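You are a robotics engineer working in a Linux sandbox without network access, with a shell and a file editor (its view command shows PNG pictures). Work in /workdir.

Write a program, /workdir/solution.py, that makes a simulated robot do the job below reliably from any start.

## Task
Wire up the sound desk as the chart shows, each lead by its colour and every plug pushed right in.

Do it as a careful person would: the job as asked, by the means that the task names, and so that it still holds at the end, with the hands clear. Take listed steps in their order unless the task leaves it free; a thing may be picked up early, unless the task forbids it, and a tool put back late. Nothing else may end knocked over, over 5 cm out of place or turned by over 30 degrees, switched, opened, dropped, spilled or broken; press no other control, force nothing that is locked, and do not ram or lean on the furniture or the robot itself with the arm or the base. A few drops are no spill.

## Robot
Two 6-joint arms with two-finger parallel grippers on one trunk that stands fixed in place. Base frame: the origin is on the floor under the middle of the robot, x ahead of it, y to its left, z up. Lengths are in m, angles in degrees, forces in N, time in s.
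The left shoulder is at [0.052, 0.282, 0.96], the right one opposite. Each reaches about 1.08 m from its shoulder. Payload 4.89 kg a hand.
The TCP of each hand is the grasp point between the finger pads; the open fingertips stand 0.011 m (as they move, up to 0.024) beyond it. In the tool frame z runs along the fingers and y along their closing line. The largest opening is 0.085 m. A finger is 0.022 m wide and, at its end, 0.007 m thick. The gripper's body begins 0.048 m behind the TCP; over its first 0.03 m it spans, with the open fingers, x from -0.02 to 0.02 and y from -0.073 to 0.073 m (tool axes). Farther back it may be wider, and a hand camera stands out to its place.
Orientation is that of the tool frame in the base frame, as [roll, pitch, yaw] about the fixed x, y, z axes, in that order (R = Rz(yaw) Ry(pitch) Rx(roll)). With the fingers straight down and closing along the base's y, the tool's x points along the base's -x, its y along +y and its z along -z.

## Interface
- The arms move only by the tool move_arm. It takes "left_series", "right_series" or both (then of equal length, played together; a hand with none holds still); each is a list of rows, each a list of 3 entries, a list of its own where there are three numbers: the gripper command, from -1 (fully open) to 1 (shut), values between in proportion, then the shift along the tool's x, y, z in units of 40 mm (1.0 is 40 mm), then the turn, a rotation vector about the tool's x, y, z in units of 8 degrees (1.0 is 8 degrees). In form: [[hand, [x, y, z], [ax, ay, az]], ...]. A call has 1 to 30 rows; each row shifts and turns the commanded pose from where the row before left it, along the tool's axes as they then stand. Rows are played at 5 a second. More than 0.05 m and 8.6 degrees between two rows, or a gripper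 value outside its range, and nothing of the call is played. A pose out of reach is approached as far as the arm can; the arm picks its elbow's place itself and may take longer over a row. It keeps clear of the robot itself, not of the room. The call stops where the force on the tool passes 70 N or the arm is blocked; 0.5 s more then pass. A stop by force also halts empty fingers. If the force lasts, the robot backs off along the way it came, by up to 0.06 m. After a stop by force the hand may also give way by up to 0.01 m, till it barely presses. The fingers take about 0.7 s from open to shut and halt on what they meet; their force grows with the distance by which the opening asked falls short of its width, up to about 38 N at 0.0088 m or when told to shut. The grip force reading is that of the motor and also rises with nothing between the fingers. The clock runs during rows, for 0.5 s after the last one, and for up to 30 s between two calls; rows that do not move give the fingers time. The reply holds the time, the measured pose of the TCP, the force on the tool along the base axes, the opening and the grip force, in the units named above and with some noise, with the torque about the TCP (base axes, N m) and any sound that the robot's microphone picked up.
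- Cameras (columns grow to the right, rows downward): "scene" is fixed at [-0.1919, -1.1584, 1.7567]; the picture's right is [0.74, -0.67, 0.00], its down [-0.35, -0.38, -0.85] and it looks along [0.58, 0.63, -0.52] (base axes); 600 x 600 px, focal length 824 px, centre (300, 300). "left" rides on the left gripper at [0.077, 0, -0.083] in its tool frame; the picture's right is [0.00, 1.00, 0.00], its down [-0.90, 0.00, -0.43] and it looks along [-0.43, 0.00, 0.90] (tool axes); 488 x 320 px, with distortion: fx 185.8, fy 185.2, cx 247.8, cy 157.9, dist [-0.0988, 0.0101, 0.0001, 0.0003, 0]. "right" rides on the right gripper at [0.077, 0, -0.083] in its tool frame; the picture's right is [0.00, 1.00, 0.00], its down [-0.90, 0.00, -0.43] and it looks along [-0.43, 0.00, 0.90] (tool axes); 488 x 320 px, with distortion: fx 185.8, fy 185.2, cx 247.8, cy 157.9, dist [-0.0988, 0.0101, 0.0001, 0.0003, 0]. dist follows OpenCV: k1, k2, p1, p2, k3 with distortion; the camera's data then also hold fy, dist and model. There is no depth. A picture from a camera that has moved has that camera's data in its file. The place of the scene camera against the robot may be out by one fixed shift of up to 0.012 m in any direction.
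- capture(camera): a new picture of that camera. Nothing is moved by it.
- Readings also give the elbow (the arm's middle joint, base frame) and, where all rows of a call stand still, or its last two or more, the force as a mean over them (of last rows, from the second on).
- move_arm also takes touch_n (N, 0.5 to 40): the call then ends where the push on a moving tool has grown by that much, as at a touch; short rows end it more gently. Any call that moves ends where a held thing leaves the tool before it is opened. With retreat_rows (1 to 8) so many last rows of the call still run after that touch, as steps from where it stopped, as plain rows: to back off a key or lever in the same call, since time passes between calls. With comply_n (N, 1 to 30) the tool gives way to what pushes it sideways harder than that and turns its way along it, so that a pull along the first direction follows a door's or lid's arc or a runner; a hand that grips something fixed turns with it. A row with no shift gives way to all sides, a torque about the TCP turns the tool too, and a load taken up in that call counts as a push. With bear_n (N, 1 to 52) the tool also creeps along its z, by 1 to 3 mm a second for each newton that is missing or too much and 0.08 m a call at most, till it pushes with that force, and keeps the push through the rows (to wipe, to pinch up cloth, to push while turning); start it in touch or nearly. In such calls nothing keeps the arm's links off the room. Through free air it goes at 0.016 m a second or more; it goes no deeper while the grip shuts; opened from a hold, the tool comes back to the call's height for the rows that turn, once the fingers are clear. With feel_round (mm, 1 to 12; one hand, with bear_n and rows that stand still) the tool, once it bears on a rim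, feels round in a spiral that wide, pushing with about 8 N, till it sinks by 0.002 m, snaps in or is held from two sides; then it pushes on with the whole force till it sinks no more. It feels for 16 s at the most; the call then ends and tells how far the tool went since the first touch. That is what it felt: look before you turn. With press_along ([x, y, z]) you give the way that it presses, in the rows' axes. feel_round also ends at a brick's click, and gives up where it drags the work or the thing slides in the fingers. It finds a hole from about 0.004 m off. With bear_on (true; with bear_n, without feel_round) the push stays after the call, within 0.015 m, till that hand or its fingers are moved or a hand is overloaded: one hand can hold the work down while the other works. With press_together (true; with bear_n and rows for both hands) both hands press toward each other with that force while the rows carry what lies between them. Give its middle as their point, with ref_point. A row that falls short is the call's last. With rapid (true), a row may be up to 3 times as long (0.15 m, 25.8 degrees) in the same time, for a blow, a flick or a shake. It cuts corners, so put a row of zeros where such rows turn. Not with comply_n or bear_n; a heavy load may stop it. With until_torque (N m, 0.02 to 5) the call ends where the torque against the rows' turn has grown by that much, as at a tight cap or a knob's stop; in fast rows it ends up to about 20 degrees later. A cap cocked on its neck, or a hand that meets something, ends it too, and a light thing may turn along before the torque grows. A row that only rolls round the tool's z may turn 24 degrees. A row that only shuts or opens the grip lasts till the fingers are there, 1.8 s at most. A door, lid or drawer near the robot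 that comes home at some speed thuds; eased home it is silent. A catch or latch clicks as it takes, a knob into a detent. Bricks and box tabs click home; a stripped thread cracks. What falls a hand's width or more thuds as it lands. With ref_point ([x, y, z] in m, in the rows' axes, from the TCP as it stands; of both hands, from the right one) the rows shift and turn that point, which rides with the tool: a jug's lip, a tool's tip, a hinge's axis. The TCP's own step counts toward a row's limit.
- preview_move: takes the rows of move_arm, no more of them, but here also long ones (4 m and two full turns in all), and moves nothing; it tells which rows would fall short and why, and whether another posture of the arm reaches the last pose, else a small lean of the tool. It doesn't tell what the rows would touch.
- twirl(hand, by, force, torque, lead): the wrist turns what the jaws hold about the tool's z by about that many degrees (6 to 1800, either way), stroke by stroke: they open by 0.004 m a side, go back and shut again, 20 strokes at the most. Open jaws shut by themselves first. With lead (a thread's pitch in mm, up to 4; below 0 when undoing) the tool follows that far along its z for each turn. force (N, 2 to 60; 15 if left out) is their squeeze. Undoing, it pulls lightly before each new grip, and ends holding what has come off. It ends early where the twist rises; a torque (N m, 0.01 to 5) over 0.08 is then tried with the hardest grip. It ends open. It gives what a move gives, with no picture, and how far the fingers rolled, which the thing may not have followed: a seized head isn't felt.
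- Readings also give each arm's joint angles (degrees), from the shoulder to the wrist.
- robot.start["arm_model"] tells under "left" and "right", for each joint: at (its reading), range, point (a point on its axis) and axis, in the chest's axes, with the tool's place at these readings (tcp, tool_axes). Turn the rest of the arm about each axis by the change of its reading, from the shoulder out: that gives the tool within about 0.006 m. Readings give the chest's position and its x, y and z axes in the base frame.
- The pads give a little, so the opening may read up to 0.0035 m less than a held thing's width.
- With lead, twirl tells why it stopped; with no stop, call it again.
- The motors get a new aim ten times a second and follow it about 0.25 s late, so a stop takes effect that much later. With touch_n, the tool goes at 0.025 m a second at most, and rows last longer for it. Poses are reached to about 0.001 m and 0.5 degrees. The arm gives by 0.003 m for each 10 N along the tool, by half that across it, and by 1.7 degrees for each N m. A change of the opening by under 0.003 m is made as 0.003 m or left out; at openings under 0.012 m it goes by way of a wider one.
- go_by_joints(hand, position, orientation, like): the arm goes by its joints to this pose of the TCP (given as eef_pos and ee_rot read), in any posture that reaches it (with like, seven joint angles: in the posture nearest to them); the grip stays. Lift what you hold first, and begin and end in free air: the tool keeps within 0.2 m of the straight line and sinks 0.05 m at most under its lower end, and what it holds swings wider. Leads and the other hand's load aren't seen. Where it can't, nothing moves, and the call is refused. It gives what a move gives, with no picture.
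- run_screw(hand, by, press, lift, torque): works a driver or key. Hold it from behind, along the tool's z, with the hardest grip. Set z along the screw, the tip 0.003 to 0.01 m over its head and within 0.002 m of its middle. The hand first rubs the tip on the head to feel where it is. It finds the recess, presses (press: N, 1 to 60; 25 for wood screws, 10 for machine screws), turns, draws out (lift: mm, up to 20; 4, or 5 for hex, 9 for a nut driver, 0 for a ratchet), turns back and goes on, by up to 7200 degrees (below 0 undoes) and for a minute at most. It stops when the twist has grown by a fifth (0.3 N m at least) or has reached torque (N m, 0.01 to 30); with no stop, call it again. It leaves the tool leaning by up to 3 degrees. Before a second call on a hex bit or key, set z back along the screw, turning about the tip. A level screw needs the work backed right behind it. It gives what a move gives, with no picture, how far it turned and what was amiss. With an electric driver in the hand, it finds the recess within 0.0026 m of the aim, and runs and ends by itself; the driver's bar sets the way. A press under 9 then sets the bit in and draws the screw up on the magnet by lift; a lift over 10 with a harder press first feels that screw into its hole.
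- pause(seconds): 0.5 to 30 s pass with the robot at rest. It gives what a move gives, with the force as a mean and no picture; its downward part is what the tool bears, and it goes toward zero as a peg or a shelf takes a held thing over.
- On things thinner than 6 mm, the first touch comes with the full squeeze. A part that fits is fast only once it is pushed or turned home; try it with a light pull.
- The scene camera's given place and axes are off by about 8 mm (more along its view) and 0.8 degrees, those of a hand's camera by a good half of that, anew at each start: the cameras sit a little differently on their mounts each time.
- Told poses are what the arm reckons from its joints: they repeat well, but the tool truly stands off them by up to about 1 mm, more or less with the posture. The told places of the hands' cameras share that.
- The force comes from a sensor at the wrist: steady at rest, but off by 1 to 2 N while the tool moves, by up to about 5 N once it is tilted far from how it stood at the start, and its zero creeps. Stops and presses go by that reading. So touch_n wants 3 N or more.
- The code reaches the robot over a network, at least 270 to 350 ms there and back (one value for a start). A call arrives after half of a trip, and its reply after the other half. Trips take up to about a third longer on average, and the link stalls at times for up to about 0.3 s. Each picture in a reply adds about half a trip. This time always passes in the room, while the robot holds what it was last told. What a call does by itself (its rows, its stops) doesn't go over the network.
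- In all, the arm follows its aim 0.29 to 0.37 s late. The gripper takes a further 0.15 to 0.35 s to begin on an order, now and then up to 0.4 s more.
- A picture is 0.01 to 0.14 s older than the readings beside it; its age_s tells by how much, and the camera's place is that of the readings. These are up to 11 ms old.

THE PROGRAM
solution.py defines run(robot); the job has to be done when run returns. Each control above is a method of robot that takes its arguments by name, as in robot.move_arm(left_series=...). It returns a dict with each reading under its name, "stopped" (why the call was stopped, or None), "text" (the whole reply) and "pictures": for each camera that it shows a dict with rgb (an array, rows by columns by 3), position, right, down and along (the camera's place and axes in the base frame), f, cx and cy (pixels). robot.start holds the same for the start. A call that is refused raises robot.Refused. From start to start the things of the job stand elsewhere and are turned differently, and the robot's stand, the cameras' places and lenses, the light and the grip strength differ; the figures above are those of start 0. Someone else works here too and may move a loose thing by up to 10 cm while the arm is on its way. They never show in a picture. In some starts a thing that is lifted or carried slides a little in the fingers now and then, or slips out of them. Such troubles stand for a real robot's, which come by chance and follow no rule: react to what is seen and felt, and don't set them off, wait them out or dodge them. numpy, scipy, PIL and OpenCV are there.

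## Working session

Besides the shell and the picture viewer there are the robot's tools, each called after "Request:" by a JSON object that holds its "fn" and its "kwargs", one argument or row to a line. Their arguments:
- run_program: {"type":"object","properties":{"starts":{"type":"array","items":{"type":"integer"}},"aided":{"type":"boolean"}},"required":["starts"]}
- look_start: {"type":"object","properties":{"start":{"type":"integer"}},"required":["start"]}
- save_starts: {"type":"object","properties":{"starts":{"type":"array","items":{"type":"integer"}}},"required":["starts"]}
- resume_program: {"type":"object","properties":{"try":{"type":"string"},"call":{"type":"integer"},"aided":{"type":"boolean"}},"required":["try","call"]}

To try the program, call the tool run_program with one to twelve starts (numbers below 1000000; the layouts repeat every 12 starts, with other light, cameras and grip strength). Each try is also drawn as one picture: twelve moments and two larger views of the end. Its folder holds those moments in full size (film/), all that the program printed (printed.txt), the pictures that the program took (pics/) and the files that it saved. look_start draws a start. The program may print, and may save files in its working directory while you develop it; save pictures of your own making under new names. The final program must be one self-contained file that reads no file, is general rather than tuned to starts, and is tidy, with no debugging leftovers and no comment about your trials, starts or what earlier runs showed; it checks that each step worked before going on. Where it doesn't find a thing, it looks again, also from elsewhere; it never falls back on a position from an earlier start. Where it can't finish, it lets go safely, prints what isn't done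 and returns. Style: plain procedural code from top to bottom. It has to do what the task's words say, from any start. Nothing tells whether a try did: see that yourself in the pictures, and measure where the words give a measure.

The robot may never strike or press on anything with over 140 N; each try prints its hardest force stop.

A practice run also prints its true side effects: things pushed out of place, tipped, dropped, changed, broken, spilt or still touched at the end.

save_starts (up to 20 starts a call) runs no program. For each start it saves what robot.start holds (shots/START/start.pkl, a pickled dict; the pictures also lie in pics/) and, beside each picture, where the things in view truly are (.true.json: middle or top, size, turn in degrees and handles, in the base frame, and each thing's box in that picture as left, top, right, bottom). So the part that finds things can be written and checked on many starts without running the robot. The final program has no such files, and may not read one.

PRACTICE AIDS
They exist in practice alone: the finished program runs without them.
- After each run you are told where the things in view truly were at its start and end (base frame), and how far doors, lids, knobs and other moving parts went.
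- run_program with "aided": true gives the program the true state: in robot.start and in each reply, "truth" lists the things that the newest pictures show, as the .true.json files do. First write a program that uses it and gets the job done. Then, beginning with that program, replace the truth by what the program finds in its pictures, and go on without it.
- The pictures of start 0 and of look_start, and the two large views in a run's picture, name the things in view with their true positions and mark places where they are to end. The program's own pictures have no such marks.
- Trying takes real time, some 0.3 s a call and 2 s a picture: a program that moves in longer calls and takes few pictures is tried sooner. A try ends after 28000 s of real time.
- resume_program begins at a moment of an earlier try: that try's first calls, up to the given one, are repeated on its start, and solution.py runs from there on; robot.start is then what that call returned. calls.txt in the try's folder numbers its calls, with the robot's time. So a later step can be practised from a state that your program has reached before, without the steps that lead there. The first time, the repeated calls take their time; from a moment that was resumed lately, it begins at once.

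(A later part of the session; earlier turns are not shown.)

Request:
{"fn": "run_program", "kwargs": {
  "starts": [12,13,14,15,16,17,18,19,20,21,22,23],
  "aided": true
}}

```text
start 12: the program ran to its end; ended at 167 s after 100 calls; force stops 0; side effects: none; picture: runs/007_start12/film.png
truly, at the start (base frame, m): yellow lead middle [0.846, -0.263, 0.743]; yellow plug middle [0.831, -0.071, 0.747], turned 5.0 degrees; yellow plug middle [0.858, -0.456, 0.747], turned -177.0 degrees; green lead middle [0.661, 0.204, 0.743]; green plug middle [0.692, 0.394, 0.747], turned -6.0 degrees; green plug middle [0.631, 0.013, 0.747], turned 130.0 degrees; blue lead middle [0.809, 0.229, 0.745]; blue plug middle [0.818, 0.422, 0.747], turned 173.0 degrees; blue plug middle [0.804, 0.036, 0.747], turned -8.0 degrees; red lead middle [0.664, -0.15, 0.743]; red plug middle [0.668, 0.043, 0.747], turned -1.0 degrees; red plug middle [0.659, -0.343, 0.747], turned 178.0 degrees; purple lead middle [0.806, 0.206, 0.743]; purple plug middle [0.864, 0.389, 0.747], turned -17.0 degrees; purple plug middle [0.748, 0.023, 0.747], turned 165.0 degrees; wireless receiver middle [0.909, 0.239, 0.802], turned -85.0 degrees
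truly, at the end (base frame, m): yellow lead middle [0.846, -0.263, 0.743]; yellow plug middle [0.831, -0.071, 0.747], turned 5.0 degrees; yellow plug middle [0.858, -0.456, 0.747], turned -177.0 degrees; green lead middle [0.612, 0.201, 0.743]; green plug middle [0.622, 0.394, 0.747], turned -5.0 degrees; green plug middle [0.619, 0.009, 0.747], turned 179.0 degrees; blue lead middle [0.809, 0.229, 0.745]; blue plug middle [0.818, 0.422, 0.747], turned 173.0 degrees; blue plug middle [0.804, 0.036, 0.747], turned -8.0 degrees; red lead middle [0.639, -0.152, 0.743]; red plug middle [0.667, 0.039, 0.747], turned -7.0 degrees; red plug middle [0.621, -0.344, 0.747], turned 178.0 degrees; purple lead middle [0.806, 0.206, 0.743]; purple plug middle [0.864, 0.389, 0.747], turned -17.0 degrees; purple plug middle [0.748, 0.023, 0.747], turned 165.0 degrees; wireless receiver middle [0.909, 0.239, 0.802], turned -85.0 degrees
red grip z 0.7659 [-13.3   0.2  21. ] 90 0.014 28.6
red lift z 0.8263 [-13.2   0.1  21.3] 90 0.0137 28.2
red c1 z 0.8294 [-13.7  -0.1  20.6] 90 0.014 29.3
red c2 z 0.84 [-13.8  -0.4  21.2] 90 0.014 29.6
red c3 z 0.8164 [-13.6   0.7  20.5] 93 0.0137 28.8
green grip z 0.766 [-12.4  -0.   20.9] 90 0.014 29.3
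green lift z 0.8266 [-12.7  -0.1  20.6] 90 0.014 29.0
green c1 z 0.8295 [-12.5  -0.2  20.5] 91 0.014 28.7
green c2 z 0.8398 [-12.6  -0.3  20.8] 91 0.014 28.6
green c3 z 0.8166 [-13.   -0.1  21.6] 90 0.014 28.3
green grip z 0.766 [-13.    0.5  20.9] 90 0.014 28.4
green lift z 0.8263 [-13.3   0.3  21.4] 91 0.014 28.3
green c1 z 0.8298 [-13.3   0.1  20.8] 91 0.014 28.8
green c2 z 0.8397 [-13.7  -0.2  20.8] 92 0.0137 28.4
green c3 z 0.8165 [-13.6  -0.   20.6] 92 0.014 28.8

start 13: the program ran to its end; ended at 164 s after 100 calls; force stops 0; side effects: none; picture: runs/007_start13/film.png
truly, at the start (base frame, m): yellow lead middle [0.8, -0.255, 0.743]; yellow plug middle [0.805, -0.062, 0.747], turned -1.0 degrees; yellow plug middle [0.792, -0.448, 0.747], turned 178.0 degrees; green lead middle [0.652, 0.196, 0.743]; green plug middle [0.66, 0.389, 0.747], turned 1.0 degrees; green plug middle [0.644, 0.003, 0.747], turned 137.0 degrees; blue lead middle [0.83, 0.16, 0.743]; blue plug middle [0.823, 0.352, 0.747], turned -178.0 degrees; blue plug middle [0.839, -0.033, 0.747], turned 3.0 degrees; red lead middle [0.612, -0.166, 0.743]; red plug middle [0.605, 0.027, 0.747], turned 2.0 degrees; red plug middle [0.617, -0.359, 0.747], turned -179.0 degrees; purple lead middle [0.765, 0.123, 0.743]; purple plug middle [0.771, 0.316, 0.747], turned -1.0 degrees; purple plug middle [0.757, -0.07, 0.747], turned 177.0 degrees; wireless receiver middle [0.92, 0.23, 0.802], turned -90.0 degrees
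truly, at the end (base frame, m): yellow lead middle [0.8, -0.255, 0.743]; yellow plug middle [0.805, -0.062, 0.747], turned -1.0 degrees; yellow plug middle [0.792, -0.448, 0.747], turned 178.0 degrees; green lead middle [0.626, 0.197, 0.743]; green plug middle [0.62, 0.389, 0.747], turned 4.0 degrees; green plug middle [0.645, 0.005, 0.747], turned 19.0 degrees; blue lead middle [0.83, 0.16, 0.743]; blue plug middle [0.823, 0.352, 0.747], turned -178.0 degrees; blue plug middle [0.839, -0.033, 0.747], turned 3.0 degrees; red lead middle [0.616, -0.167, 0.743]; red plug middle [0.604, 0.026, 0.747], turned 6.0 degrees; red plug middle [0.621, -0.359, 0.747], turned 180.0 degrees; purple lead middle [0.765, 0.123, 0.743]; purple plug middle [0.771, 0.316, 0.747], turned -1.0 degrees; purple plug middle [0.757, -0.07, 0.747], turned 177.0 degrees; wireless receiver middle [0.92, 0.23, 0.802], turned -90.0 degrees
red grip z 0.7658 [-13.2   0.5  20.8] 90 0.0134 24.1
red lift z 0.8261 [-13.8   0.5  20.2] 90 0.0134 24.1
red c1 z 0.8292 [-13.1  -0.6  20.2] 90 0.0141 23.4
red c2 z 0.8408 [-14.   -0.6  21. ] 91 0.0141 23.6
red c3 z 0.8161 [-13.3   0.6  21.2] 90 0.0134 23.8
green grip z 0.7663 [-13.1  -0.1  21.3] 90 0.0141 24.1
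green lift z 0.8262 [-12.5   0.3  21.2] 91 0.0141 23.6
green c1 z 0.8291 [-13.    0.6  21.2] 91 0.0141 23.9
green c2 z 0.8408 [-12.4  -0.2  20.7] 90 0.0141 23.8
green c3 z 0.8154 [-12.5   0.   21.4] 91 0.0141 23.8
green grip z 0.7662 [-13.5   0.1  21.3] 90 0.0141 23.5
green lift z 0.8256 [-13.7  -0.6  20.7] 90 0.0141 23.5
green c1 z 0.8307 [-13.6   0.5  21.9] 90 0.0141 23.5
green c2 z 0.8398 [-13.6   0.4  20.9] 90 0.0141 24.2
green c3 z 0.8172 [-13.6  -0.4  21.4] 90 0.0141 23.7

start 14: the program ran to its end; ended at 165 s after 100 calls; force stops 0; side effects: none; picture: runs/007_start14/film.png
truly, at the start (base frame, m): yellow lead middle [0.856, -0.325, 0.747]; yellow plug middle [0.796, -0.145, 0.747], turned 0.0 degrees; yellow plug middle [0.897, -0.51, 0.747], turned -172.0 degrees; green lead middle [0.721, 0.209, 0.743]; green plug middle [0.724, 0.397, 0.747], turned -170.0 degrees; green plug middle [0.683, 0.022, 0.747], turned -7.0 degrees; blue lead middle [0.841, 0.177, 0.743]; blue plug middle [0.844, 0.37, 0.747], turned 179.0 degrees; blue plug middle [0.84, -0.016, 0.747], turned 0.0 degrees; red lead middle [0.657, -0.234, 0.743]; red plug middle [0.629, -0.042, 0.747], turned 8.0 degrees; red plug middle [0.682, -0.425, 0.747], turned -173.0 degrees; purple lead middle [0.707, 0.21, 0.745]; purple plug middle [0.68, 0.402, 0.747], turned -175.0 degrees; purple plug middle [0.745, 0.021, 0.747], turned 13.0 degrees
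truly, at the end (base frame, m): yellow lead middle [0.856, -0.325, 0.747]; yellow plug middle [0.796, -0.145, 0.747], turned 0.0 degrees; yellow plug middle [0.897, -0.51, 0.747], turned -172.0 degrees; green lead middle [0.651, 0.212, 0.747]; green plug middle [0.621, 0.396, 0.747], turned -10.0 degrees; green plug middle [0.701, 0.028, 0.747], turned -175.0 degrees; blue lead middle [0.841, 0.177, 0.743]; blue plug middle [0.844, 0.37, 0.747], turned 179.0 degrees; blue plug middle [0.84, -0.016, 0.747], turned 0.0 degrees; red lead middle [0.614, -0.233, 0.743]; red plug middle [0.623, -0.041, 0.747], turned -1.0 degrees; red plug middle [0.623, -0.426, 0.747], turned -175.0 degrees; purple lead middle [0.678, 0.202, 0.744]; purple plug middle [0.68, 0.393, 0.747], turned -5.0 degrees; purple plug middle [0.736, 0.024, 0.747], turned -75.0 degrees; wireless receiver middle [0.915, 0.242, 0.802], turned -84.0 degrees
red grip z 0.7659 [-13.4  -0.2  20.9] 90 0.0135 29.1
red lift z 0.8262 [-13.4   0.3  21.3] 91 0.0135 29.1
red c1 z 0.8293 [-13.3  -1.3  21.4] 91 0.0135 29.0
red c2 z 0.8402 [-13.2  -1.3  21.3] 91 0.0135 28.4
red c3 z 0.8161 [-13.2   0.   21.1] 94 0.0135 28.5
green grip z 0.7665 [-12.5  -0.2  21.4] 90 0.0141 28.6
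green lift z 0.8255 [-12.2   0.4  21.4] 90 0.0141 28.3
green c1 z 0.8302 [-12.4  -0.2  21.2] 91 0.0141 28.8
green c2 z 0.8395 [-12.9  -0.7  21.5] 90 0.0141 29.0
green c3 z 0.8167 [-12.   -0.3  21.6] 90 0.0141 28.8
green grip z 0.7665 [-13.5  -0.4  21.6] 90 0.0141 28.9
green lift z 0.8263 [-13.5   0.4  21.4] 90 0.0141 28.6
green c1 z 0.8301 [-13.7   0.2  22.2] 90 0.0135 28.3
green c2 z 0.8399 [-13.4  -0.2  22. ] 90 0.0135 29.0
green c3 z 0.8167 [-13.9  -0.2  21.9] 90 0.0141 28.6

start 15: the program ran to its end; ended at 162 s after 100 calls; force stops 0; side effects: none; picture: runs/007_start15/film.png
truly, at the start (base frame, m): yellow lead middle [0.838, -0.174, 0.743]; yellow plug middle [0.789, 0.013, 0.747], turned 15.0 degrees; yellow plug middle [0.884, -0.361, 0.747], turned -166.0 degrees; green lead middle [0.641, 0.235, 0.743]; green plug middle [0.649, 0.428, 0.747], turned 1.0 degrees; green plug middle [0.634, 0.042, 0.747], turned 137.0 degrees; blue lead middle [0.825, 0.33, 0.743]; blue plug middle [0.849, 0.521, 0.747], turned 173.0 degrees; blue plug middle [0.803, 0.138, 0.747], turned -6.0 degrees; red lead middle [0.76, -0.195, 0.743]; red plug middle [0.706, -0.01, 0.747], turned 17.0 degrees; red plug middle [0.812, -0.381, 0.747], turned -165.0 degrees; purple lead middle [0.766, 0.353, 0.743]; purple plug middle [0.775, 0.546, 0.747], turned -2.0 degrees; purple plug middle [0.756, 0.161, 0.747], turned 177.0 degrees; wireless receiver middle [0.92, 0.33, 0.802], turned -90.0 degrees
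truly, at the end (base frame, m): yellow lead middle [0.838, -0.174, 0.743]; yellow plug middle [0.789, 0.013, 0.747], turned 15.0 degrees; yellow plug middle [0.884, -0.361, 0.747], turned -166.0 degrees; green lead middle [0.622, 0.235, 0.743]; green plug middle [0.62, 0.427, 0.747], turned 5.0 degrees; green plug middle [0.625, 0.042, 0.747], turned 16.0 degrees; blue lead middle [0.825, 0.33, 0.743]; blue plug middle [0.849, 0.521, 0.747], turned 173.0 degrees; blue plug middle [0.803, 0.138, 0.747], turned -6.0 degrees; red lead middle [0.627, -0.192, 0.743]; red plug middle [0.688, -0.012, 0.747], turned -22.0 degrees; red plug middle [0.625, -0.382, 0.747], turned -166.0 degrees; purple lead middle [0.766, 0.353, 0.743]; purple plug middle [0.775, 0.546, 0.747], turned -2.0 degrees; purple plug middle [0.756, 0.161, 0.747], turned 177.0 degrees; jingle player middle [0.92, 0.252, 0.774], turned -90.0 degrees
red grip z 0.7659 [-13.5  -0.1  21. ] 90 0.0135 35.7
red lift z 0.8254 [-13.7  -0.2  20.5] 90 0.0135 35.9
red c1 z 0.8295 [-13.5  -0.5  21.5] 90 0.014 35.7
red c2 z 0.8402 [-14.1  -0.2  21.6] 90 0.0135 36.3
red c3 z 0.8164 [-14.    0.3  21.5] 90 0.0135 35.4
green grip z 0.7661 [-12.9   0.4  21. ] 90 0.014 35.7
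green lift z 0.8257 [-12.3   1.   20.6] 90 0.014 36.3
green c1 z 0.8294 [-11.7   0.7  21.3] 91 0.014 35.8
green c2 z 0.8395 [-12.2   0.8  20.4] 90 0.014 35.9
green c3 z 0.8157 [-12.1   0.5  20.6] 90 0.014 35.9
green grip z 0.7663 [-13.8   0.8  21.4] 90 0.014 35.4
green lift z 0.826 [-13.7   0.6  21.2] 90 0.014 35.4
green c1 z 0.8296 [-12.4   1.   21.6] 90 0.014 36.3
green c2 z 0.84 [-12.7   1.   21. ] 90 0.014 36.0
green c3 z 0.8163 [-13.9   0.2  20.5] 92 0.014 35.9

start 16: the program ran to its end; ended at 161 s after 100 calls; force stops 0; side effects: none; picture: runs/007_start16/film.png
truly, at the start (base frame, m): yellow lead middle [0.866, -0.37, 0.743]; yellow plug middle [0.828, -0.18, 0.747], turned 12.0 degrees; yellow plug middle [0.903, -0.559, 0.747], turned -169.0 degrees; green lead middle [0.691, 0.147, 0.743]; green plug middle [0.702, 0.339, 0.747], turned 0.0 degrees; green plug middle [0.681, -0.046, 0.747], turned 136.0 degrees; blue lead middle [0.82, 0.155, 0.743]; blue plug middle [0.828, 0.348, 0.747], turned 178.0 degrees; blue plug middle [0.815, -0.037, 0.747], turned -1.0 degrees; red lead middle [0.63, -0.25, 0.743]; red plug middle [0.632, -0.057, 0.747], turned 0.0 degrees; red plug middle [0.626, -0.443, 0.747], turned 179.0 degrees; purple lead middle [0.773, 0.118, 0.743]; purple plug middle [0.764, 0.311, 0.747], turned 3.0 degrees; purple plug middle [0.781, -0.075, 0.747], turned -178.0 degrees; studio speaker middle [0.92, -0.313, 0.808], turned -90.0 degrees
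truly, at the end (base frame, m): yellow lead middle [0.866, -0.37, 0.743]; yellow plug middle [0.828, -0.18, 0.747], turned 12.0 degrees; yellow plug middle [0.903, -0.559, 0.747], turned -169.0 degrees; green lead middle [0.634, 0.146, 0.743]; green plug middle [0.621, 0.339, 0.747], turned 0.0 degrees; green plug middle [0.663, -0.044, 0.747], turned -175.0 degrees; blue lead middle [0.82, 0.155, 0.743]; blue plug middle [0.828, 0.348, 0.747], turned 178.0 degrees; blue plug middle [0.815, -0.037, 0.747], turned -1.0 degrees; red lead middle [0.627, -0.252, 0.743]; red plug middle [0.629, -0.059, 0.747], turned 6.0 degrees; red plug middle [0.621, -0.444, 0.747], turned 174.0 degrees; purple lead middle [0.773, 0.118, 0.743]; purple plug middle [0.764, 0.311, 0.747], turned 3.0 degrees; purple plug middle [0.781, -0.075, 0.747], turned -178.0 degrees; wireless receiver middle [0.92, 0.18, 0.802], turned -90.0 degrees
red grip z 0.7664 [-13.6   0.5  21.5] 90 0.0139 25.2
red lift z 0.8253 [-13.5   0.3  21.4] 91 0.0139 25.2
red c1 z 0.831 [-14.   -0.1  22.1] 90 0.0139 25.0
red c2 z 0.8396 [-14.4   0.9  21.8] 90 0.0139 24.5
red c3 z 0.8164 [-14.   -0.3  21.7] 91 0.0137 24.8
green grip z 0.7658 [-12.9   0.   20.9] 90 0.0139 25.1
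green lift z 0.8265 [-13.6   0.3  20.6] 90 0.0139 25.1
green c1 z 0.8298 [-13.2   0.4  20.9] 90 0.0139 24.9
green c2 z 0.8398 [-12.9   0.6  20.9] 90 0.0139 25.2
green c3 z 0.8169 [-13.2   0.4  20.9] 90 0.0139 25.0
green grip z 0.7662 [-12.7   0.   21.1] 90 0.0139 24.4
green lift z 0.8266 [-12.   -0.1  21.5] 90 0.0139 25.0
green c1 z 0.8294 [-12.5   0.1  21.4] 90 0.0139 24.6
green c2 z 0.8399 [-12.9   0.2  20.9] 90 0.0139 24.9
green c3 z 0.8169 [-12.2  -0.2  21.8] 90 0.0139 25.0

start 17: the program ran to its end; ended at 164 s after 100 calls; force stops 0; side effects: none; picture: runs/007_start17/film.png
truly, at the start (base frame, m): yellow lead middle [0.806, -0.271, 0.743]; yellow plug middle [0.815, -0.078, 0.747], turned -2.0 degrees; yellow plug middle [0.795, -0.464, 0.747], turned 176.0 degrees; green lead middle [0.667, 0.199, 0.743]; green plug middle [0.688, 0.39, 0.747], turned -3.0 degrees; green plug middle [0.646, 0.007, 0.747], turned 133.0 degrees; blue lead middle [0.82, 0.265, 0.743]; blue plug middle [0.808, 0.458, 0.747], turned -177.0 degrees; blue plug middle [0.833, 0.073, 0.747], turned 4.0 degrees; red lead middle [0.66, -0.257, 0.743]; red plug middle [0.702, -0.068, 0.747], turned -12.0 degrees; red plug middle [0.615, -0.444, 0.747], turned 166.0 degrees; purple lead middle [0.773, 0.207, 0.743]; purple plug middle [0.75, 0.398, 0.747], turned 7.0 degrees; purple plug middle [0.794, 0.015, 0.747], turned -174.0 degrees; studio speaker middle [0.92, -0.263, 0.808], turned -90.0 degrees
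truly, at the end (base frame, m): yellow lead middle [0.806, -0.271, 0.743]; yellow plug middle [0.815, -0.078, 0.747], turned -2.0 degrees; yellow plug middle [0.795, -0.464, 0.747], turned 176.0 degrees; green lead middle [0.62, 0.198, 0.743]; green plug middle [0.621, 0.391, 0.747], turned -1.0 degrees; green plug middle [0.632, 0.006, 0.747], turned 179.0 degrees; blue lead middle [0.82, 0.265, 0.743]; blue plug middle [0.808, 0.458, 0.747], turned -177.0 degrees; blue plug middle [0.833, 0.073, 0.747], turned 4.0 degrees; red lead middle [0.659, -0.257, 0.743]; red plug middle [0.699, -0.069, 0.747], turned -10.0 degrees; red plug middle [0.617, -0.444, 0.747], turned 164.0 degrees; purple lead middle [0.773, 0.207, 0.743]; purple plug middle [0.75, 0.398, 0.747], turned 7.0 degrees; purple plug middle [0.794, 0.015, 0.747], turned -174.0 degrees; wireless receiver middle [0.909, 0.234, 0.802], turned -88.0 degrees
red grip z 0.7664 [-12.7  -0.   21.3] 91 0.0136 30.8
red lift z 0.8253 [-12.9   0.3  21.3] 91 0.0136 30.7
red c1 z 0.8302 [-13.2  -0.   21.3] 91 0.014 30.8
red c2 z 0.8396 [-12.6  -0.3  20.5] 91 0.014 30.4
red c3 z 0.8163 [-12.9   0.3  21.3] 91 0.0136 30.8
green grip z 0.7661 [-13.   -0.1  21.1] 90 0.014 31.5
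green lift z 0.8255 [-13.   -0.5  20.5] 90 0.014 30.9
green c1 z 0.8296 [-14.9  -0.8  20.9] 90 0.014 31.1
green c2 z 0.8403 [-14.4  -0.7  21.6] 90 0.014 30.6
green c3 z 0.8149 [-13.9  -0.9  21. ] 90 0.014 30.7
green grip z 0.7658 [-13.   -0.3  20.8] 90 0.014 30.7
green lift z 0.8259 [-12.8  -1.2  20.9] 90 0.014 30.6
green c1 z 0.8299 [-14.5  -1.5  21.2] 91 0.014 30.1
green c2 z 0.8396 [-14.1  -1.2  20.7] 90 0.014 30.4
green c3 z 0.8167 [-12.9  -0.6  20.8] 90 0.014 30.9

start 18: the program ran to its end; ended at 166 s after 100 calls; force stops 0; side effects: none; picture: runs/007_start18/film.png
truly, at the start (base frame, m): yellow lead middle [0.686, -0.129, 0.743]; yellow plug middle [0.721, 0.055, 0.747], turned -23.0 degrees; yellow plug middle [0.703, -0.32, 0.747], turned -172.0 degrees; green lead middle [0.655, 0.143, 0.743]; green plug middle [0.673, 0.335, 0.747], turned -1.0 degrees; green plug middle [0.638, -0.05, 0.747], turned 169.0 degrees; blue lead middle [0.829, 0.222, 0.743]; blue plug middle [0.827, 0.415, 0.747], turned -179.0 degrees; blue plug middle [0.834, 0.029, 0.747], turned 2.0 degrees; red lead middle [0.737, -0.23, 0.743]; red plug middle [0.725, -0.038, 0.747], turned 3.0 degrees; red plug middle [0.746, -0.423, 0.747], turned -178.0 degrees; purple lead middle [0.766, 0.171, 0.743]; purple plug middle [0.744, 0.362, 0.747], turned 7.0 degrees; purple plug middle [0.787, -0.022, 0.747], turned -174.0 degrees; wireless receiver middle [0.92, 0.23, 0.802], turned -90.0 degrees
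truly, at the end (base frame, m): yellow lead middle [0.686, -0.129, 0.743]; yellow plug middle [0.722, 0.055, 0.747], turned -20.0 degrees; yellow plug middle [0.704, -0.32, 0.747], turned -173.0 degrees; green lead middle [0.62, 0.143, 0.743]; green plug middle [0.621, 0.336, 0.747], turned -1.0 degrees; green plug middle [0.625, -0.05, 0.747], turned 143.0 degrees; blue lead middle [0.829, 0.222, 0.743]; blue plug middle [0.827, 0.415, 0.747], turned -179.0 degrees; blue plug middle [0.834, 0.029, 0.747], turned 2.0 degrees; red lead middle [0.648, -0.235, 0.745]; red plug middle [0.719, -0.057, 0.747], turned -29.0 degrees; red plug middle [0.62, -0.424, 0.747], turned -177.0 degrees; purple lead middle [0.766, 0.171, 0.743]; purple plug middle [0.744, 0.362, 0.747], turned 7.0 degrees; purple plug middle [0.787, -0.022, 0.747], turned -174.0 degrees; wireless receiver middle [0.92, 0.23, 0.802], turned -90.0 degrees
red grip z 0.766 [-13.1   0.   20.9] 90 0.0136 41.8
red lift z 0.8263 [-13.7   0.6  20.4] 91 0.0136 41.5
red c1 z 0.8289 [-13.7   0.1  21. ] 91 0.0136 41.2
red c2 z 0.8392 [-13.7   0.4  21.3] 91 0.0136 41.5
red c3 z 0.8167 [-12.8  -0.1  20.7] 91 0.014 41.6
green grip z 0.766 [-13.3  -0.   21.2] 90 0.014 41.9
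green lift z 0.8255 [-13.4  -0.3  20.6] 90 0.014 41.1
green c1 z 0.8305 [-14.2  -0.4  20.7] 90 0.014 42.1
green c2 z 0.8392 [-14.1  -1.2  21.3] 90 0.014 41.5
green c3 z 0.8171 [-13.6  -0.2  21.2] 90 0.014 42.1
green grip z 0.7662 [-14.1  -0.   21.4] 90 0.014 41.9
green lift z 0.8257 [-13.4  -0.8  20.8] 90 0.014 42.0
green c1 z 0.8299 [-14.4  -0.3  21.2] 90 0.014 41.6
green c2 z 0.8401 [-13.8  -0.8  21.2] 90 0.014 41.6
green c3 z 0.8157 [-12.9  -0.   20.7] 90 0.014 41.7

start 19: the program ran to its end; ended at 164 s after 100 calls; force stops 0; side effects: none; picture: runs/007_start19/film.png
truly, at the start (base frame, m): yellow lead middle [0.791, -0.287, 0.743]; yellow plug middle [0.789, -0.094, 0.747], turned 1.0 degrees; yellow plug middle [0.791, -0.48, 0.747], turned 180.0 degrees; green lead middle [0.688, 0.13, 0.743]; green plug middle [0.71, 0.322, 0.747], turned -4.0 degrees; green plug middle [0.665, -0.061, 0.747], turned 133.0 degrees; blue lead middle [0.845, 0.252, 0.743]; blue plug middle [0.867, 0.444, 0.747], turned 166.0 degrees; blue plug middle [0.844, 0.059, 0.747], turned 5.0 degrees; red lead middle [0.727, -0.217, 0.743]; red plug middle [0.717, -0.024, 0.747], turned 3.0 degrees; red plug middle [0.735, -0.409, 0.747], turned -178.0 degrees; purple lead middle [0.804, 0.092, 0.743]; purple plug middle [0.779, 0.283, 0.747], turned 7.0 degrees; purple plug middle [0.83, -0.1, 0.747], turned -174.0 degrees; studio speaker middle [0.913, -0.269, 0.808], turned -91.0 degrees
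truly, at the end (base frame, m): yellow lead middle [0.791, -0.287, 0.743]; yellow plug middle [0.789, -0.094, 0.747], turned 1.0 degrees; yellow plug middle [0.791, -0.48, 0.747], turned 180.0 degrees; green lead middle [0.621, 0.129, 0.743]; green plug middle [0.622, 0.322, 0.747], turned -3.0 degrees; green plug middle [0.642, -0.061, 0.747], turned -176.0 degrees; blue lead middle [0.845, 0.252, 0.743]; blue plug middle [0.867, 0.444, 0.747], turned 166.0 degrees; blue plug middle [0.844, 0.059, 0.747], turned 5.0 degrees; red lead middle [0.643, -0.219, 0.744]; red plug middle [0.711, -0.041, 0.747], turned -22.0 degrees; red plug middle [0.62, -0.409, 0.747], turned -178.0 degrees; purple lead middle [0.804, 0.092, 0.743]; purple plug middle [0.779, 0.283, 0.747], turned 7.0 degrees; purple plug middle [0.83, -0.1, 0.747], turned -174.0 degrees; wireless receiver middle [0.92, 0.23, 0.802], turned -90.0 degrees
red grip z 0.7662 [-13.4   0.1  21.2] 90 0.0139 43.0
red lift z 0.8259 [-13.4  -0.4  21.1] 91 0.0135 43.0
red c1 z 0.8305 [-13.7  -0.1  21.5] 90 0.0139 43.1
red c2 z 0.8401 [-13.2  -0.2  21.2] 91 0.0139 43.0
red c3 z 0.8152 [-13.1  -0.5  21.2] 90 0.0135 42.6
green grip z 0.766 [-12.7  -0.1  20.9] 90 0.0139 43.1
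green lift z 0.8252 [-12.6  -0.4  21.2] 90 0.0139 42.8
green c1 z 0.8305 [-13.8  -0.1  20.7] 90 0.0139 42.9
green c2 z 0.8393 [-13.1  -0.3  20.3] 90 0.0139 42.7
green c3 z 0.8154 [-12.2   0.1  21.2] 90 0.0139 43.3
green grip z 0.7661 [-13.4  -0.4  21.3] 90 0.0139 42.7
green lift z 0.8261 [-12.8  -0.6  21.1] 90 0.0139 43.2
green c1 z 0.8302 [-13.7  -0.5  21.3] 90 0.0139 43.2
green c2 z 0.8398 [-13.8  -0.4  20.9] 90 0.0139 42.0
green c3 z 0.8154 [-13.1  -0.7  20.5] 90 0.0139 43.1

start 20: the program ran to its end; ended at 174 s after 100 calls; force stops 0; side effects: none; picture: runs/007_start20/film.png
truly, at the start (base frame, m): yellow lead middle [0.818, -0.272, 0.743]; yellow plug middle [0.819, -0.079, 0.747], turned 0.0 degrees; yellow plug middle [0.816, -0.465, 0.747], turned 179.0 degrees; green lead middle [0.68, 0.196, 0.743]; green plug middle [0.681, 0.389, 0.747], turned 3.0 degrees; green plug middle [0.679, 0.003, 0.747], turned 139.0 degrees; blue lead middle [0.837, 0.213, 0.743]; blue plug middle [0.857, 0.405, 0.747], turned 174.0 degrees; blue plug middle [0.818, 0.021, 0.747], turned -5.0 degrees; red lead middle [0.714, -0.301, 0.743]; red plug middle [0.755, -0.113, 0.747], turned -12.0 degrees; red plug middle [0.672, -0.49, 0.747], turned 167.0 degrees; purple lead middle [0.747, 0.268, 0.743]; purple plug middle [0.718, 0.459, 0.747], turned 9.0 degrees; purple plug middle [0.773, 0.077, 0.747], turned -172.0 degrees; wireless receiver middle [0.921, 0.24, 0.802], turned -90.0 degrees
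truly, at the end (base frame, m): yellow lead middle [0.818, -0.272, 0.743]; yellow plug middle [0.819, -0.079, 0.747], turned 0.0 degrees; yellow plug middle [0.816, -0.465, 0.747], turned 179.0 degrees; green lead middle [0.636, 0.197, 0.743]; green plug middle [0.619, 0.389, 0.747], turned 8.0 degrees; green plug middle [0.663, 0.006, 0.747], turned 32.0 degrees; blue lead middle [0.837, 0.213, 0.743]; blue plug middle [0.857, 0.405, 0.747], turned 174.0 degrees; blue plug middle [0.818, 0.021, 0.747], turned -5.0 degrees; red lead middle [0.666, -0.305, 0.743]; red plug middle [0.742, -0.129, 0.747], turned -23.0 degrees; red plug middle [0.616, -0.49, 0.747], turned 168.0 degrees; purple lead middle [0.747, 0.268, 0.743]; purple plug middle [0.718, 0.459, 0.747], turned 9.0 degrees; purple plug middle [0.773, 0.077, 0.747], turned -172.0 degrees; wireless receiver middle [0.921, 0.24, 0.802], turned -90.0 degrees
red grip z 0.7665 [-12.4  -0.   21.5] 90 0.014 28.8
red lift z 0.826 [-12.9  -0.7  21. ] 90 0.0135 28.9
red c1 z 0.8297 [-13.   -0.7  21.8] 90 0.014 28.7
red c2 z 0.8385 [-12.2  -0.6  21.4] 90 0.0135 28.9
red c3 z 0.8189 [-13.8  -0.3  22.2] 90 0.0135 28.9
green grip z 0.7662 [-13.1   0.1  21.3] 90 0.014 29.1
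green lift z 0.8256 [-13.4   0.2  20.6] 90 0.014 28.4
green c1 z 0.8303 [-13.    0.   21.3] 90 0.014 29.0
green c2 z 0.8401 [-13.1  -0.   21.2] 90 0.014 29.1
green c3 z 0.8167 [-13.3   0.   20.8] 92 0.014 28.7
green grip z 0.7661 [-13.4   0.2  21.2] 91 0.014 28.5
green lift z 0.8256 [-13.1  -0.1  20.6] 91 0.014 28.5
green c1 z 0.8302 [-14.1  -0.1  21.4] 91 0.014 29.0
green c2 z 0.8398 [-13.9   0.2  20.9] 91 0.014 29.7
green c3 z 0.8156 [-13.2   0.2  20.6] 91 0.014 29.2

start 21: the program ran to its end; ended at 161 s after 100 calls; force stops 0; side effects: none; picture: runs/007_start21/film.png
truly, at the start (base frame, m): yellow lead middle [0.821, -0.317, 0.743]; yellow plug middle [0.805, -0.124, 0.747], turned 5.0 degrees; yellow plug middle [0.835, -0.509, 0.747], turned -176.0 degrees; green lead middle [0.622, 0.176, 0.743]; green plug middle [0.634, 0.369, 0.747], turned 0.0 degrees; green plug middle [0.61, -0.017, 0.747], turned 136.0 degrees; blue lead middle [0.818, 0.159, 0.743]; blue plug middle [0.822, 0.352, 0.747], turned 178.0 degrees; blue plug middle [0.816, -0.034, 0.747], turned 0.0 degrees; red lead middle [0.738, -0.272, 0.743]; red plug middle [0.71, -0.08, 0.747], turned 9.0 degrees; red plug middle [0.764, -0.463, 0.747], turned -173.0 degrees; purple lead middle [0.841, 0.252, 0.743]; purple plug middle [0.849, 0.445, 0.747], turned -2.0 degrees; purple plug middle [0.833, 0.059, 0.747], turned 177.0 degrees; wireless receiver middle [0.9, 0.234, 0.802], turned -90.0 degrees
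truly, at the end (base frame, m): yellow lead middle [0.821, -0.317, 0.743]; yellow plug middle [0.805, -0.124, 0.747], turned 5.0 degrees; yellow plug middle [0.835, -0.509, 0.747], turned -176.0 degrees; green lead middle [0.613, 0.177, 0.743]; green plug middle [0.621, 0.369, 0.747], turned 4.0 degrees; green plug middle [0.604, -0.016, 0.747], turned 5.0 degrees; blue lead middle [0.818, 0.159, 0.743]; blue plug middle [0.822, 0.352, 0.747], turned 178.0 degrees; blue plug middle [0.816, -0.034, 0.747], turned 0.0 degrees; red lead middle [0.632, -0.272, 0.743]; red plug middle [0.687, -0.09, 0.747], turned -19.0 degrees; red plug middle [0.622, -0.464, 0.747], turned -174.0 degrees; purple lead middle [0.841, 0.252, 0.743]; purple plug middle [0.849, 0.445, 0.747], turned -2.0 degrees; purple plug middle [0.833, 0.059, 0.747], turned 177.0 degrees; wireless receiver middle [0.9, 0.234, 0.802], turned -90.0 degrees
red grip z 0.7663 [-13.8  -0.2  21.5] 90 0.0136 30.4
red lift z 0.8261 [-13.9  -0.6  21.2] 90 0.0136 31.4
red c1 z 0.8296 [-13.4   0.8  21.5] 90 0.014 30.7
red c2 z 0.84 [-14.2   0.1  21.3] 91 0.0136 30.8
red c3 z 0.8162 [-14.    0.4  21.4] 90 0.0136 31.0
green grip z 0.7658 [-12.9   0.1  20.9] 90 0.014 30.6
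green lift z 0.8257 [-12.4   0.7  20.7] 90 0.014 30.7
green c1 z 0.8299 [-12.8   0.2  20.9] 90 0.014 31.4
green c2 z 0.8408 [-12.1   0.1  20.7] 90 0.014 31.0
green c3 z 0.8151 [-12.4   0.3  21. ] 90 0.014 30.5
green grip z 0.7661 [-12.7   0.3  21.1] 90 0.014 30.7
green lift z 0.826 [-12.3  -0.3  20.9] 90 0.014 30.4
green c1 z 0.8292 [-12.5   0.4  21.1] 90 0.014 30.5
green c2 z 0.8402 [-13.1  -0.1  21.2] 90 0.014 31.4
green c3 z 0.8158 [-13.    0.3  20.8] 90 0.014 30.7

start 22: the program ran to its end; ended at 169 s after 100 calls; force stops 0; side effects: none; picture: runs/007_start22/film.png
truly, at the start (base frame, m): yellow lead middle [0.821, -0.163, 0.743]; yellow plug middle [0.786, 0.027, 0.747], turned 11.0 degrees; yellow plug middle [0.853, -0.353, 0.747], turned -171.0 degrees; green lead middle [0.614, 0.224, 0.743]; green plug middle [0.605, 0.417, 0.747], turned 6.0 degrees; green plug middle [0.623, 0.032, 0.747], turned 142.0 degrees; blue lead middle [0.847, 0.328, 0.743]; blue plug middle [0.892, 0.516, 0.747], turned 167.0 degrees; blue plug middle [0.807, 0.139, 0.747], turned -12.0 degrees; red lead middle [0.685, -0.171, 0.743]; red plug middle [0.707, 0.021, 0.747], turned -6.0 degrees; red plug middle [0.662, -0.362, 0.747], turned 173.0 degrees; purple lead middle [0.79, 0.349, 0.743]; purple plug middle [0.823, 0.539, 0.747], turned -10.0 degrees; purple plug middle [0.754, 0.159, 0.747], turned 169.0 degrees; studio speaker middle [0.92, -0.163, 0.808], turned -90.0 degrees
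truly, at the end (base frame, m): yellow lead middle [0.821, -0.163, 0.743]; yellow plug middle [0.786, 0.027, 0.747], turned 11.0 degrees; yellow plug middle [0.853, -0.353, 0.747], turned -171.0 degrees; green lead middle [0.623, 0.226, 0.743]; green plug middle [0.618, 0.419, 0.747], turned 177.0 degrees; green plug middle [0.618, 0.034, 0.747], turned 4.0 degrees; blue lead middle [0.847, 0.328, 0.743]; blue plug middle [0.892, 0.516, 0.747], turned 167.0 degrees; blue plug middle [0.807, 0.139, 0.747], turned -12.0 degrees; red lead middle [0.656, -0.174, 0.743]; red plug middle [0.698, 0.014, 0.747], turned -12.0 degrees; red plug middle [0.617, -0.363, 0.747], turned 172.0 degrees; purple lead middle [0.79, 0.349, 0.743]; purple plug middle [0.823, 0.539, 0.747], turned -10.0 degrees; purple plug middle [0.754, 0.159, 0.747], turned 169.0 degrees; jingle player middle [0.92, 0.252, 0.774], turned -90.0 degrees
red grip z 0.7664 [-14.1  -0.   21.6] 90 0.0137 28.4
red lift z 0.8252 [-13.7  -0.1  21.3] 90 0.0137 28.6
red c1 z 0.8305 [-13.3   0.4  21.6] 90 0.014 29.0
red c2 z 0.8393 [-13.3  -0.5  21.4] 90 0.014 28.2
red c3 z 0.8162 [-13.7  -0.2  21.4] 90 0.0137 28.6
green grip z 0.7667 [-13.6   0.2  21.8] 90 0.014 29.0
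green lift z 0.8267 [-13.5   0.2  21.8] 90 0.014 28.9
green c1 z 0.8298 [-13.1   0.8  22. ] 90 0.014 28.6
green c2 z 0.8389 [-12.9   0.6  21.8] 89 0.014 28.8
green c3 z 0.8168 [-13.8   0.8  21.9] 90 0.014 29.0
green grip z 0.767 [-13.8   0.9  22.1] 90 0.014 28.6
green lift z 0.8261 [-14.    0.3  22.3] 90 0.014 28.8
green c1 z 0.8291 [-12.7   0.8  22.1] 90 0.014 28.5
green c2 z 0.8403 [-12.8   0.7  22.3] 91 0.014 29.0
green c3 z 0.8173 [-13.3   0.2  21.4] 91 0.014 29.3

start 23: the program ran to its end; ended at 181 s after 109 calls; force stops 3, the hardest at 102 N; side effects: sound green lead a on the floor; sound green lead b on the floor; picture: runs/007_start23/film.png
truly, at the start (base frame, m): yellow lead middle [0.786, -0.394, 0.743]; yellow plug middle [0.77, -0.201, 0.747], turned 5.0 degrees; yellow plug middle [0.8, -0.586, 0.747], turned -176.0 degrees; green lead middle [0.657, 0.041, 0.743]; green plug middle [0.699, 0.229, 0.747], turned -9.0 degrees; green plug middle [0.615, -0.147, 0.747], turned 127.0 degrees; blue lead middle [0.804, 0.038, 0.743]; blue plug middle [0.802, 0.231, 0.747], turned -180.0 degrees; blue plug middle [0.808, -0.155, 0.747], turned 1.0 degrees; red lead middle [0.701, -0.278, 0.743]; red plug middle [0.71, -0.085, 0.747], turned -2.0 degrees; red plug middle [0.691, -0.47, 0.747], turned 177.0 degrees; purple lead middle [0.764, 0.157, 0.743]; purple plug middle [0.773, 0.349, 0.747], turned -2.0 degrees; purple plug middle [0.753, -0.036, 0.747], turned 176.0 degrees
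truly, at the end (base frame, m): yellow lead middle [0.786, -0.394, 0.743]; yellow plug middle [0.77, -0.201, 0.747], turned 5.0 degrees; yellow plug middle [0.8, -0.586, 0.747], turned -176.0 degrees; green lead middle [0.591, 0.09, 0.007]; green plug middle [0.48, 0.181, 0.007], turned 13.0 degrees; green plug middle [0.667, 0.2, 0.007], turned 6.0 degrees; blue lead middle [0.804, 0.038, 0.743]; blue plug middle [0.802, 0.231, 0.747], turned -180.0 degrees; blue plug middle [0.808, -0.155, 0.747], turned 1.0 degrees; red lead middle [0.643, -0.28, 0.745]; red plug middle [0.702, -0.096, 0.747], turned -17.0 degrees; red plug middle [0.616, -0.471, 0.747], turned 180.0 degrees; purple lead middle [0.764, 0.157, 0.743]; purple plug middle [0.773, 0.349, 0.747], turned -2.0 degrees; purple plug middle [0.753, -0.036, 0.747], turned 176.0 degrees; wireless receiver middle [0.899, 0.135, 0.802], turned -88.0 degrees
red grip z 0.7664 [-13.5  -0.4  21.5] 91 0.0139 31.8
red lift z 0.8274 [-13.1  -0.6  21.4] 90 0.0139 31.7
red c1 z 0.8293 [-12.8   0.1  21.3] 91 0.0137 31.8
red c2 z 0.8404 [-12.7  -0.3  21.4] 91 0.0137 31.9
red c3 z 0.8176 [-12.4  -0.   21.6] 91 0.0137 32.0
green grip z 0.7653 [-13.4  -0.1  20.3] 90 0.0139 31.9
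green lift z 0.8245 [-13.5   0.   20.5] 90 0.0139 31.3
green c1 z 0.8303 [-13.2   0.   20.4] 90 0.0139 31.8
green c2 z 0.8393 [-13.2   0.5  20.4] 90 0.0139 32.3
green c3 z 0.8157 [-13.3   0.5  20.8] 90 0.0139 32.2
go 126.0 [0.6201, 0.2143, 0.8853] [-179.9, 8.0, -102.3] F [0.2, 0.4, -0.3] M [-0.06, 0.05, 0.02] w 0.0235 0.2  ['heard: thud, thud']
go 133.7 [0.7358, 0.1925, 0.7629] [178.3, -0.5, -155.5] F [-0.5, -0.5, 5.6] M [-0.03, -0.01, -0.01] w 0.0211 0.7 the force on the tool passed its limit a ['stops so far: 1, the hardest at 80 N']
go 138.0 [0.7366, 0.1904, 0.7623] [178.1, 0.9, -149.9] F [-1.2, -1.8, 4.9] M [0.06, 0.01, 0.03] w 0.0281 0.0 the force on the tool passed its limit a ['stops so far: 3, the hardest at 102 N']
green grip z 0.7644 [ 93.4  -3.5 751.8] 90 0.0 26.1
green lift z 0.8241 [ 96.5   0.5 811.5] 90 0.0 25.9
green c1 z 0.8304 [111.9 -51.  815.7] 90 0.0 25.9
green c2 z 0.8388 [209.5  46.6 810.5] 90 0.0 25.8
green c3 z 0.8154 [ 99.4 -51.3 802.2] 90 0.0 25.2
```

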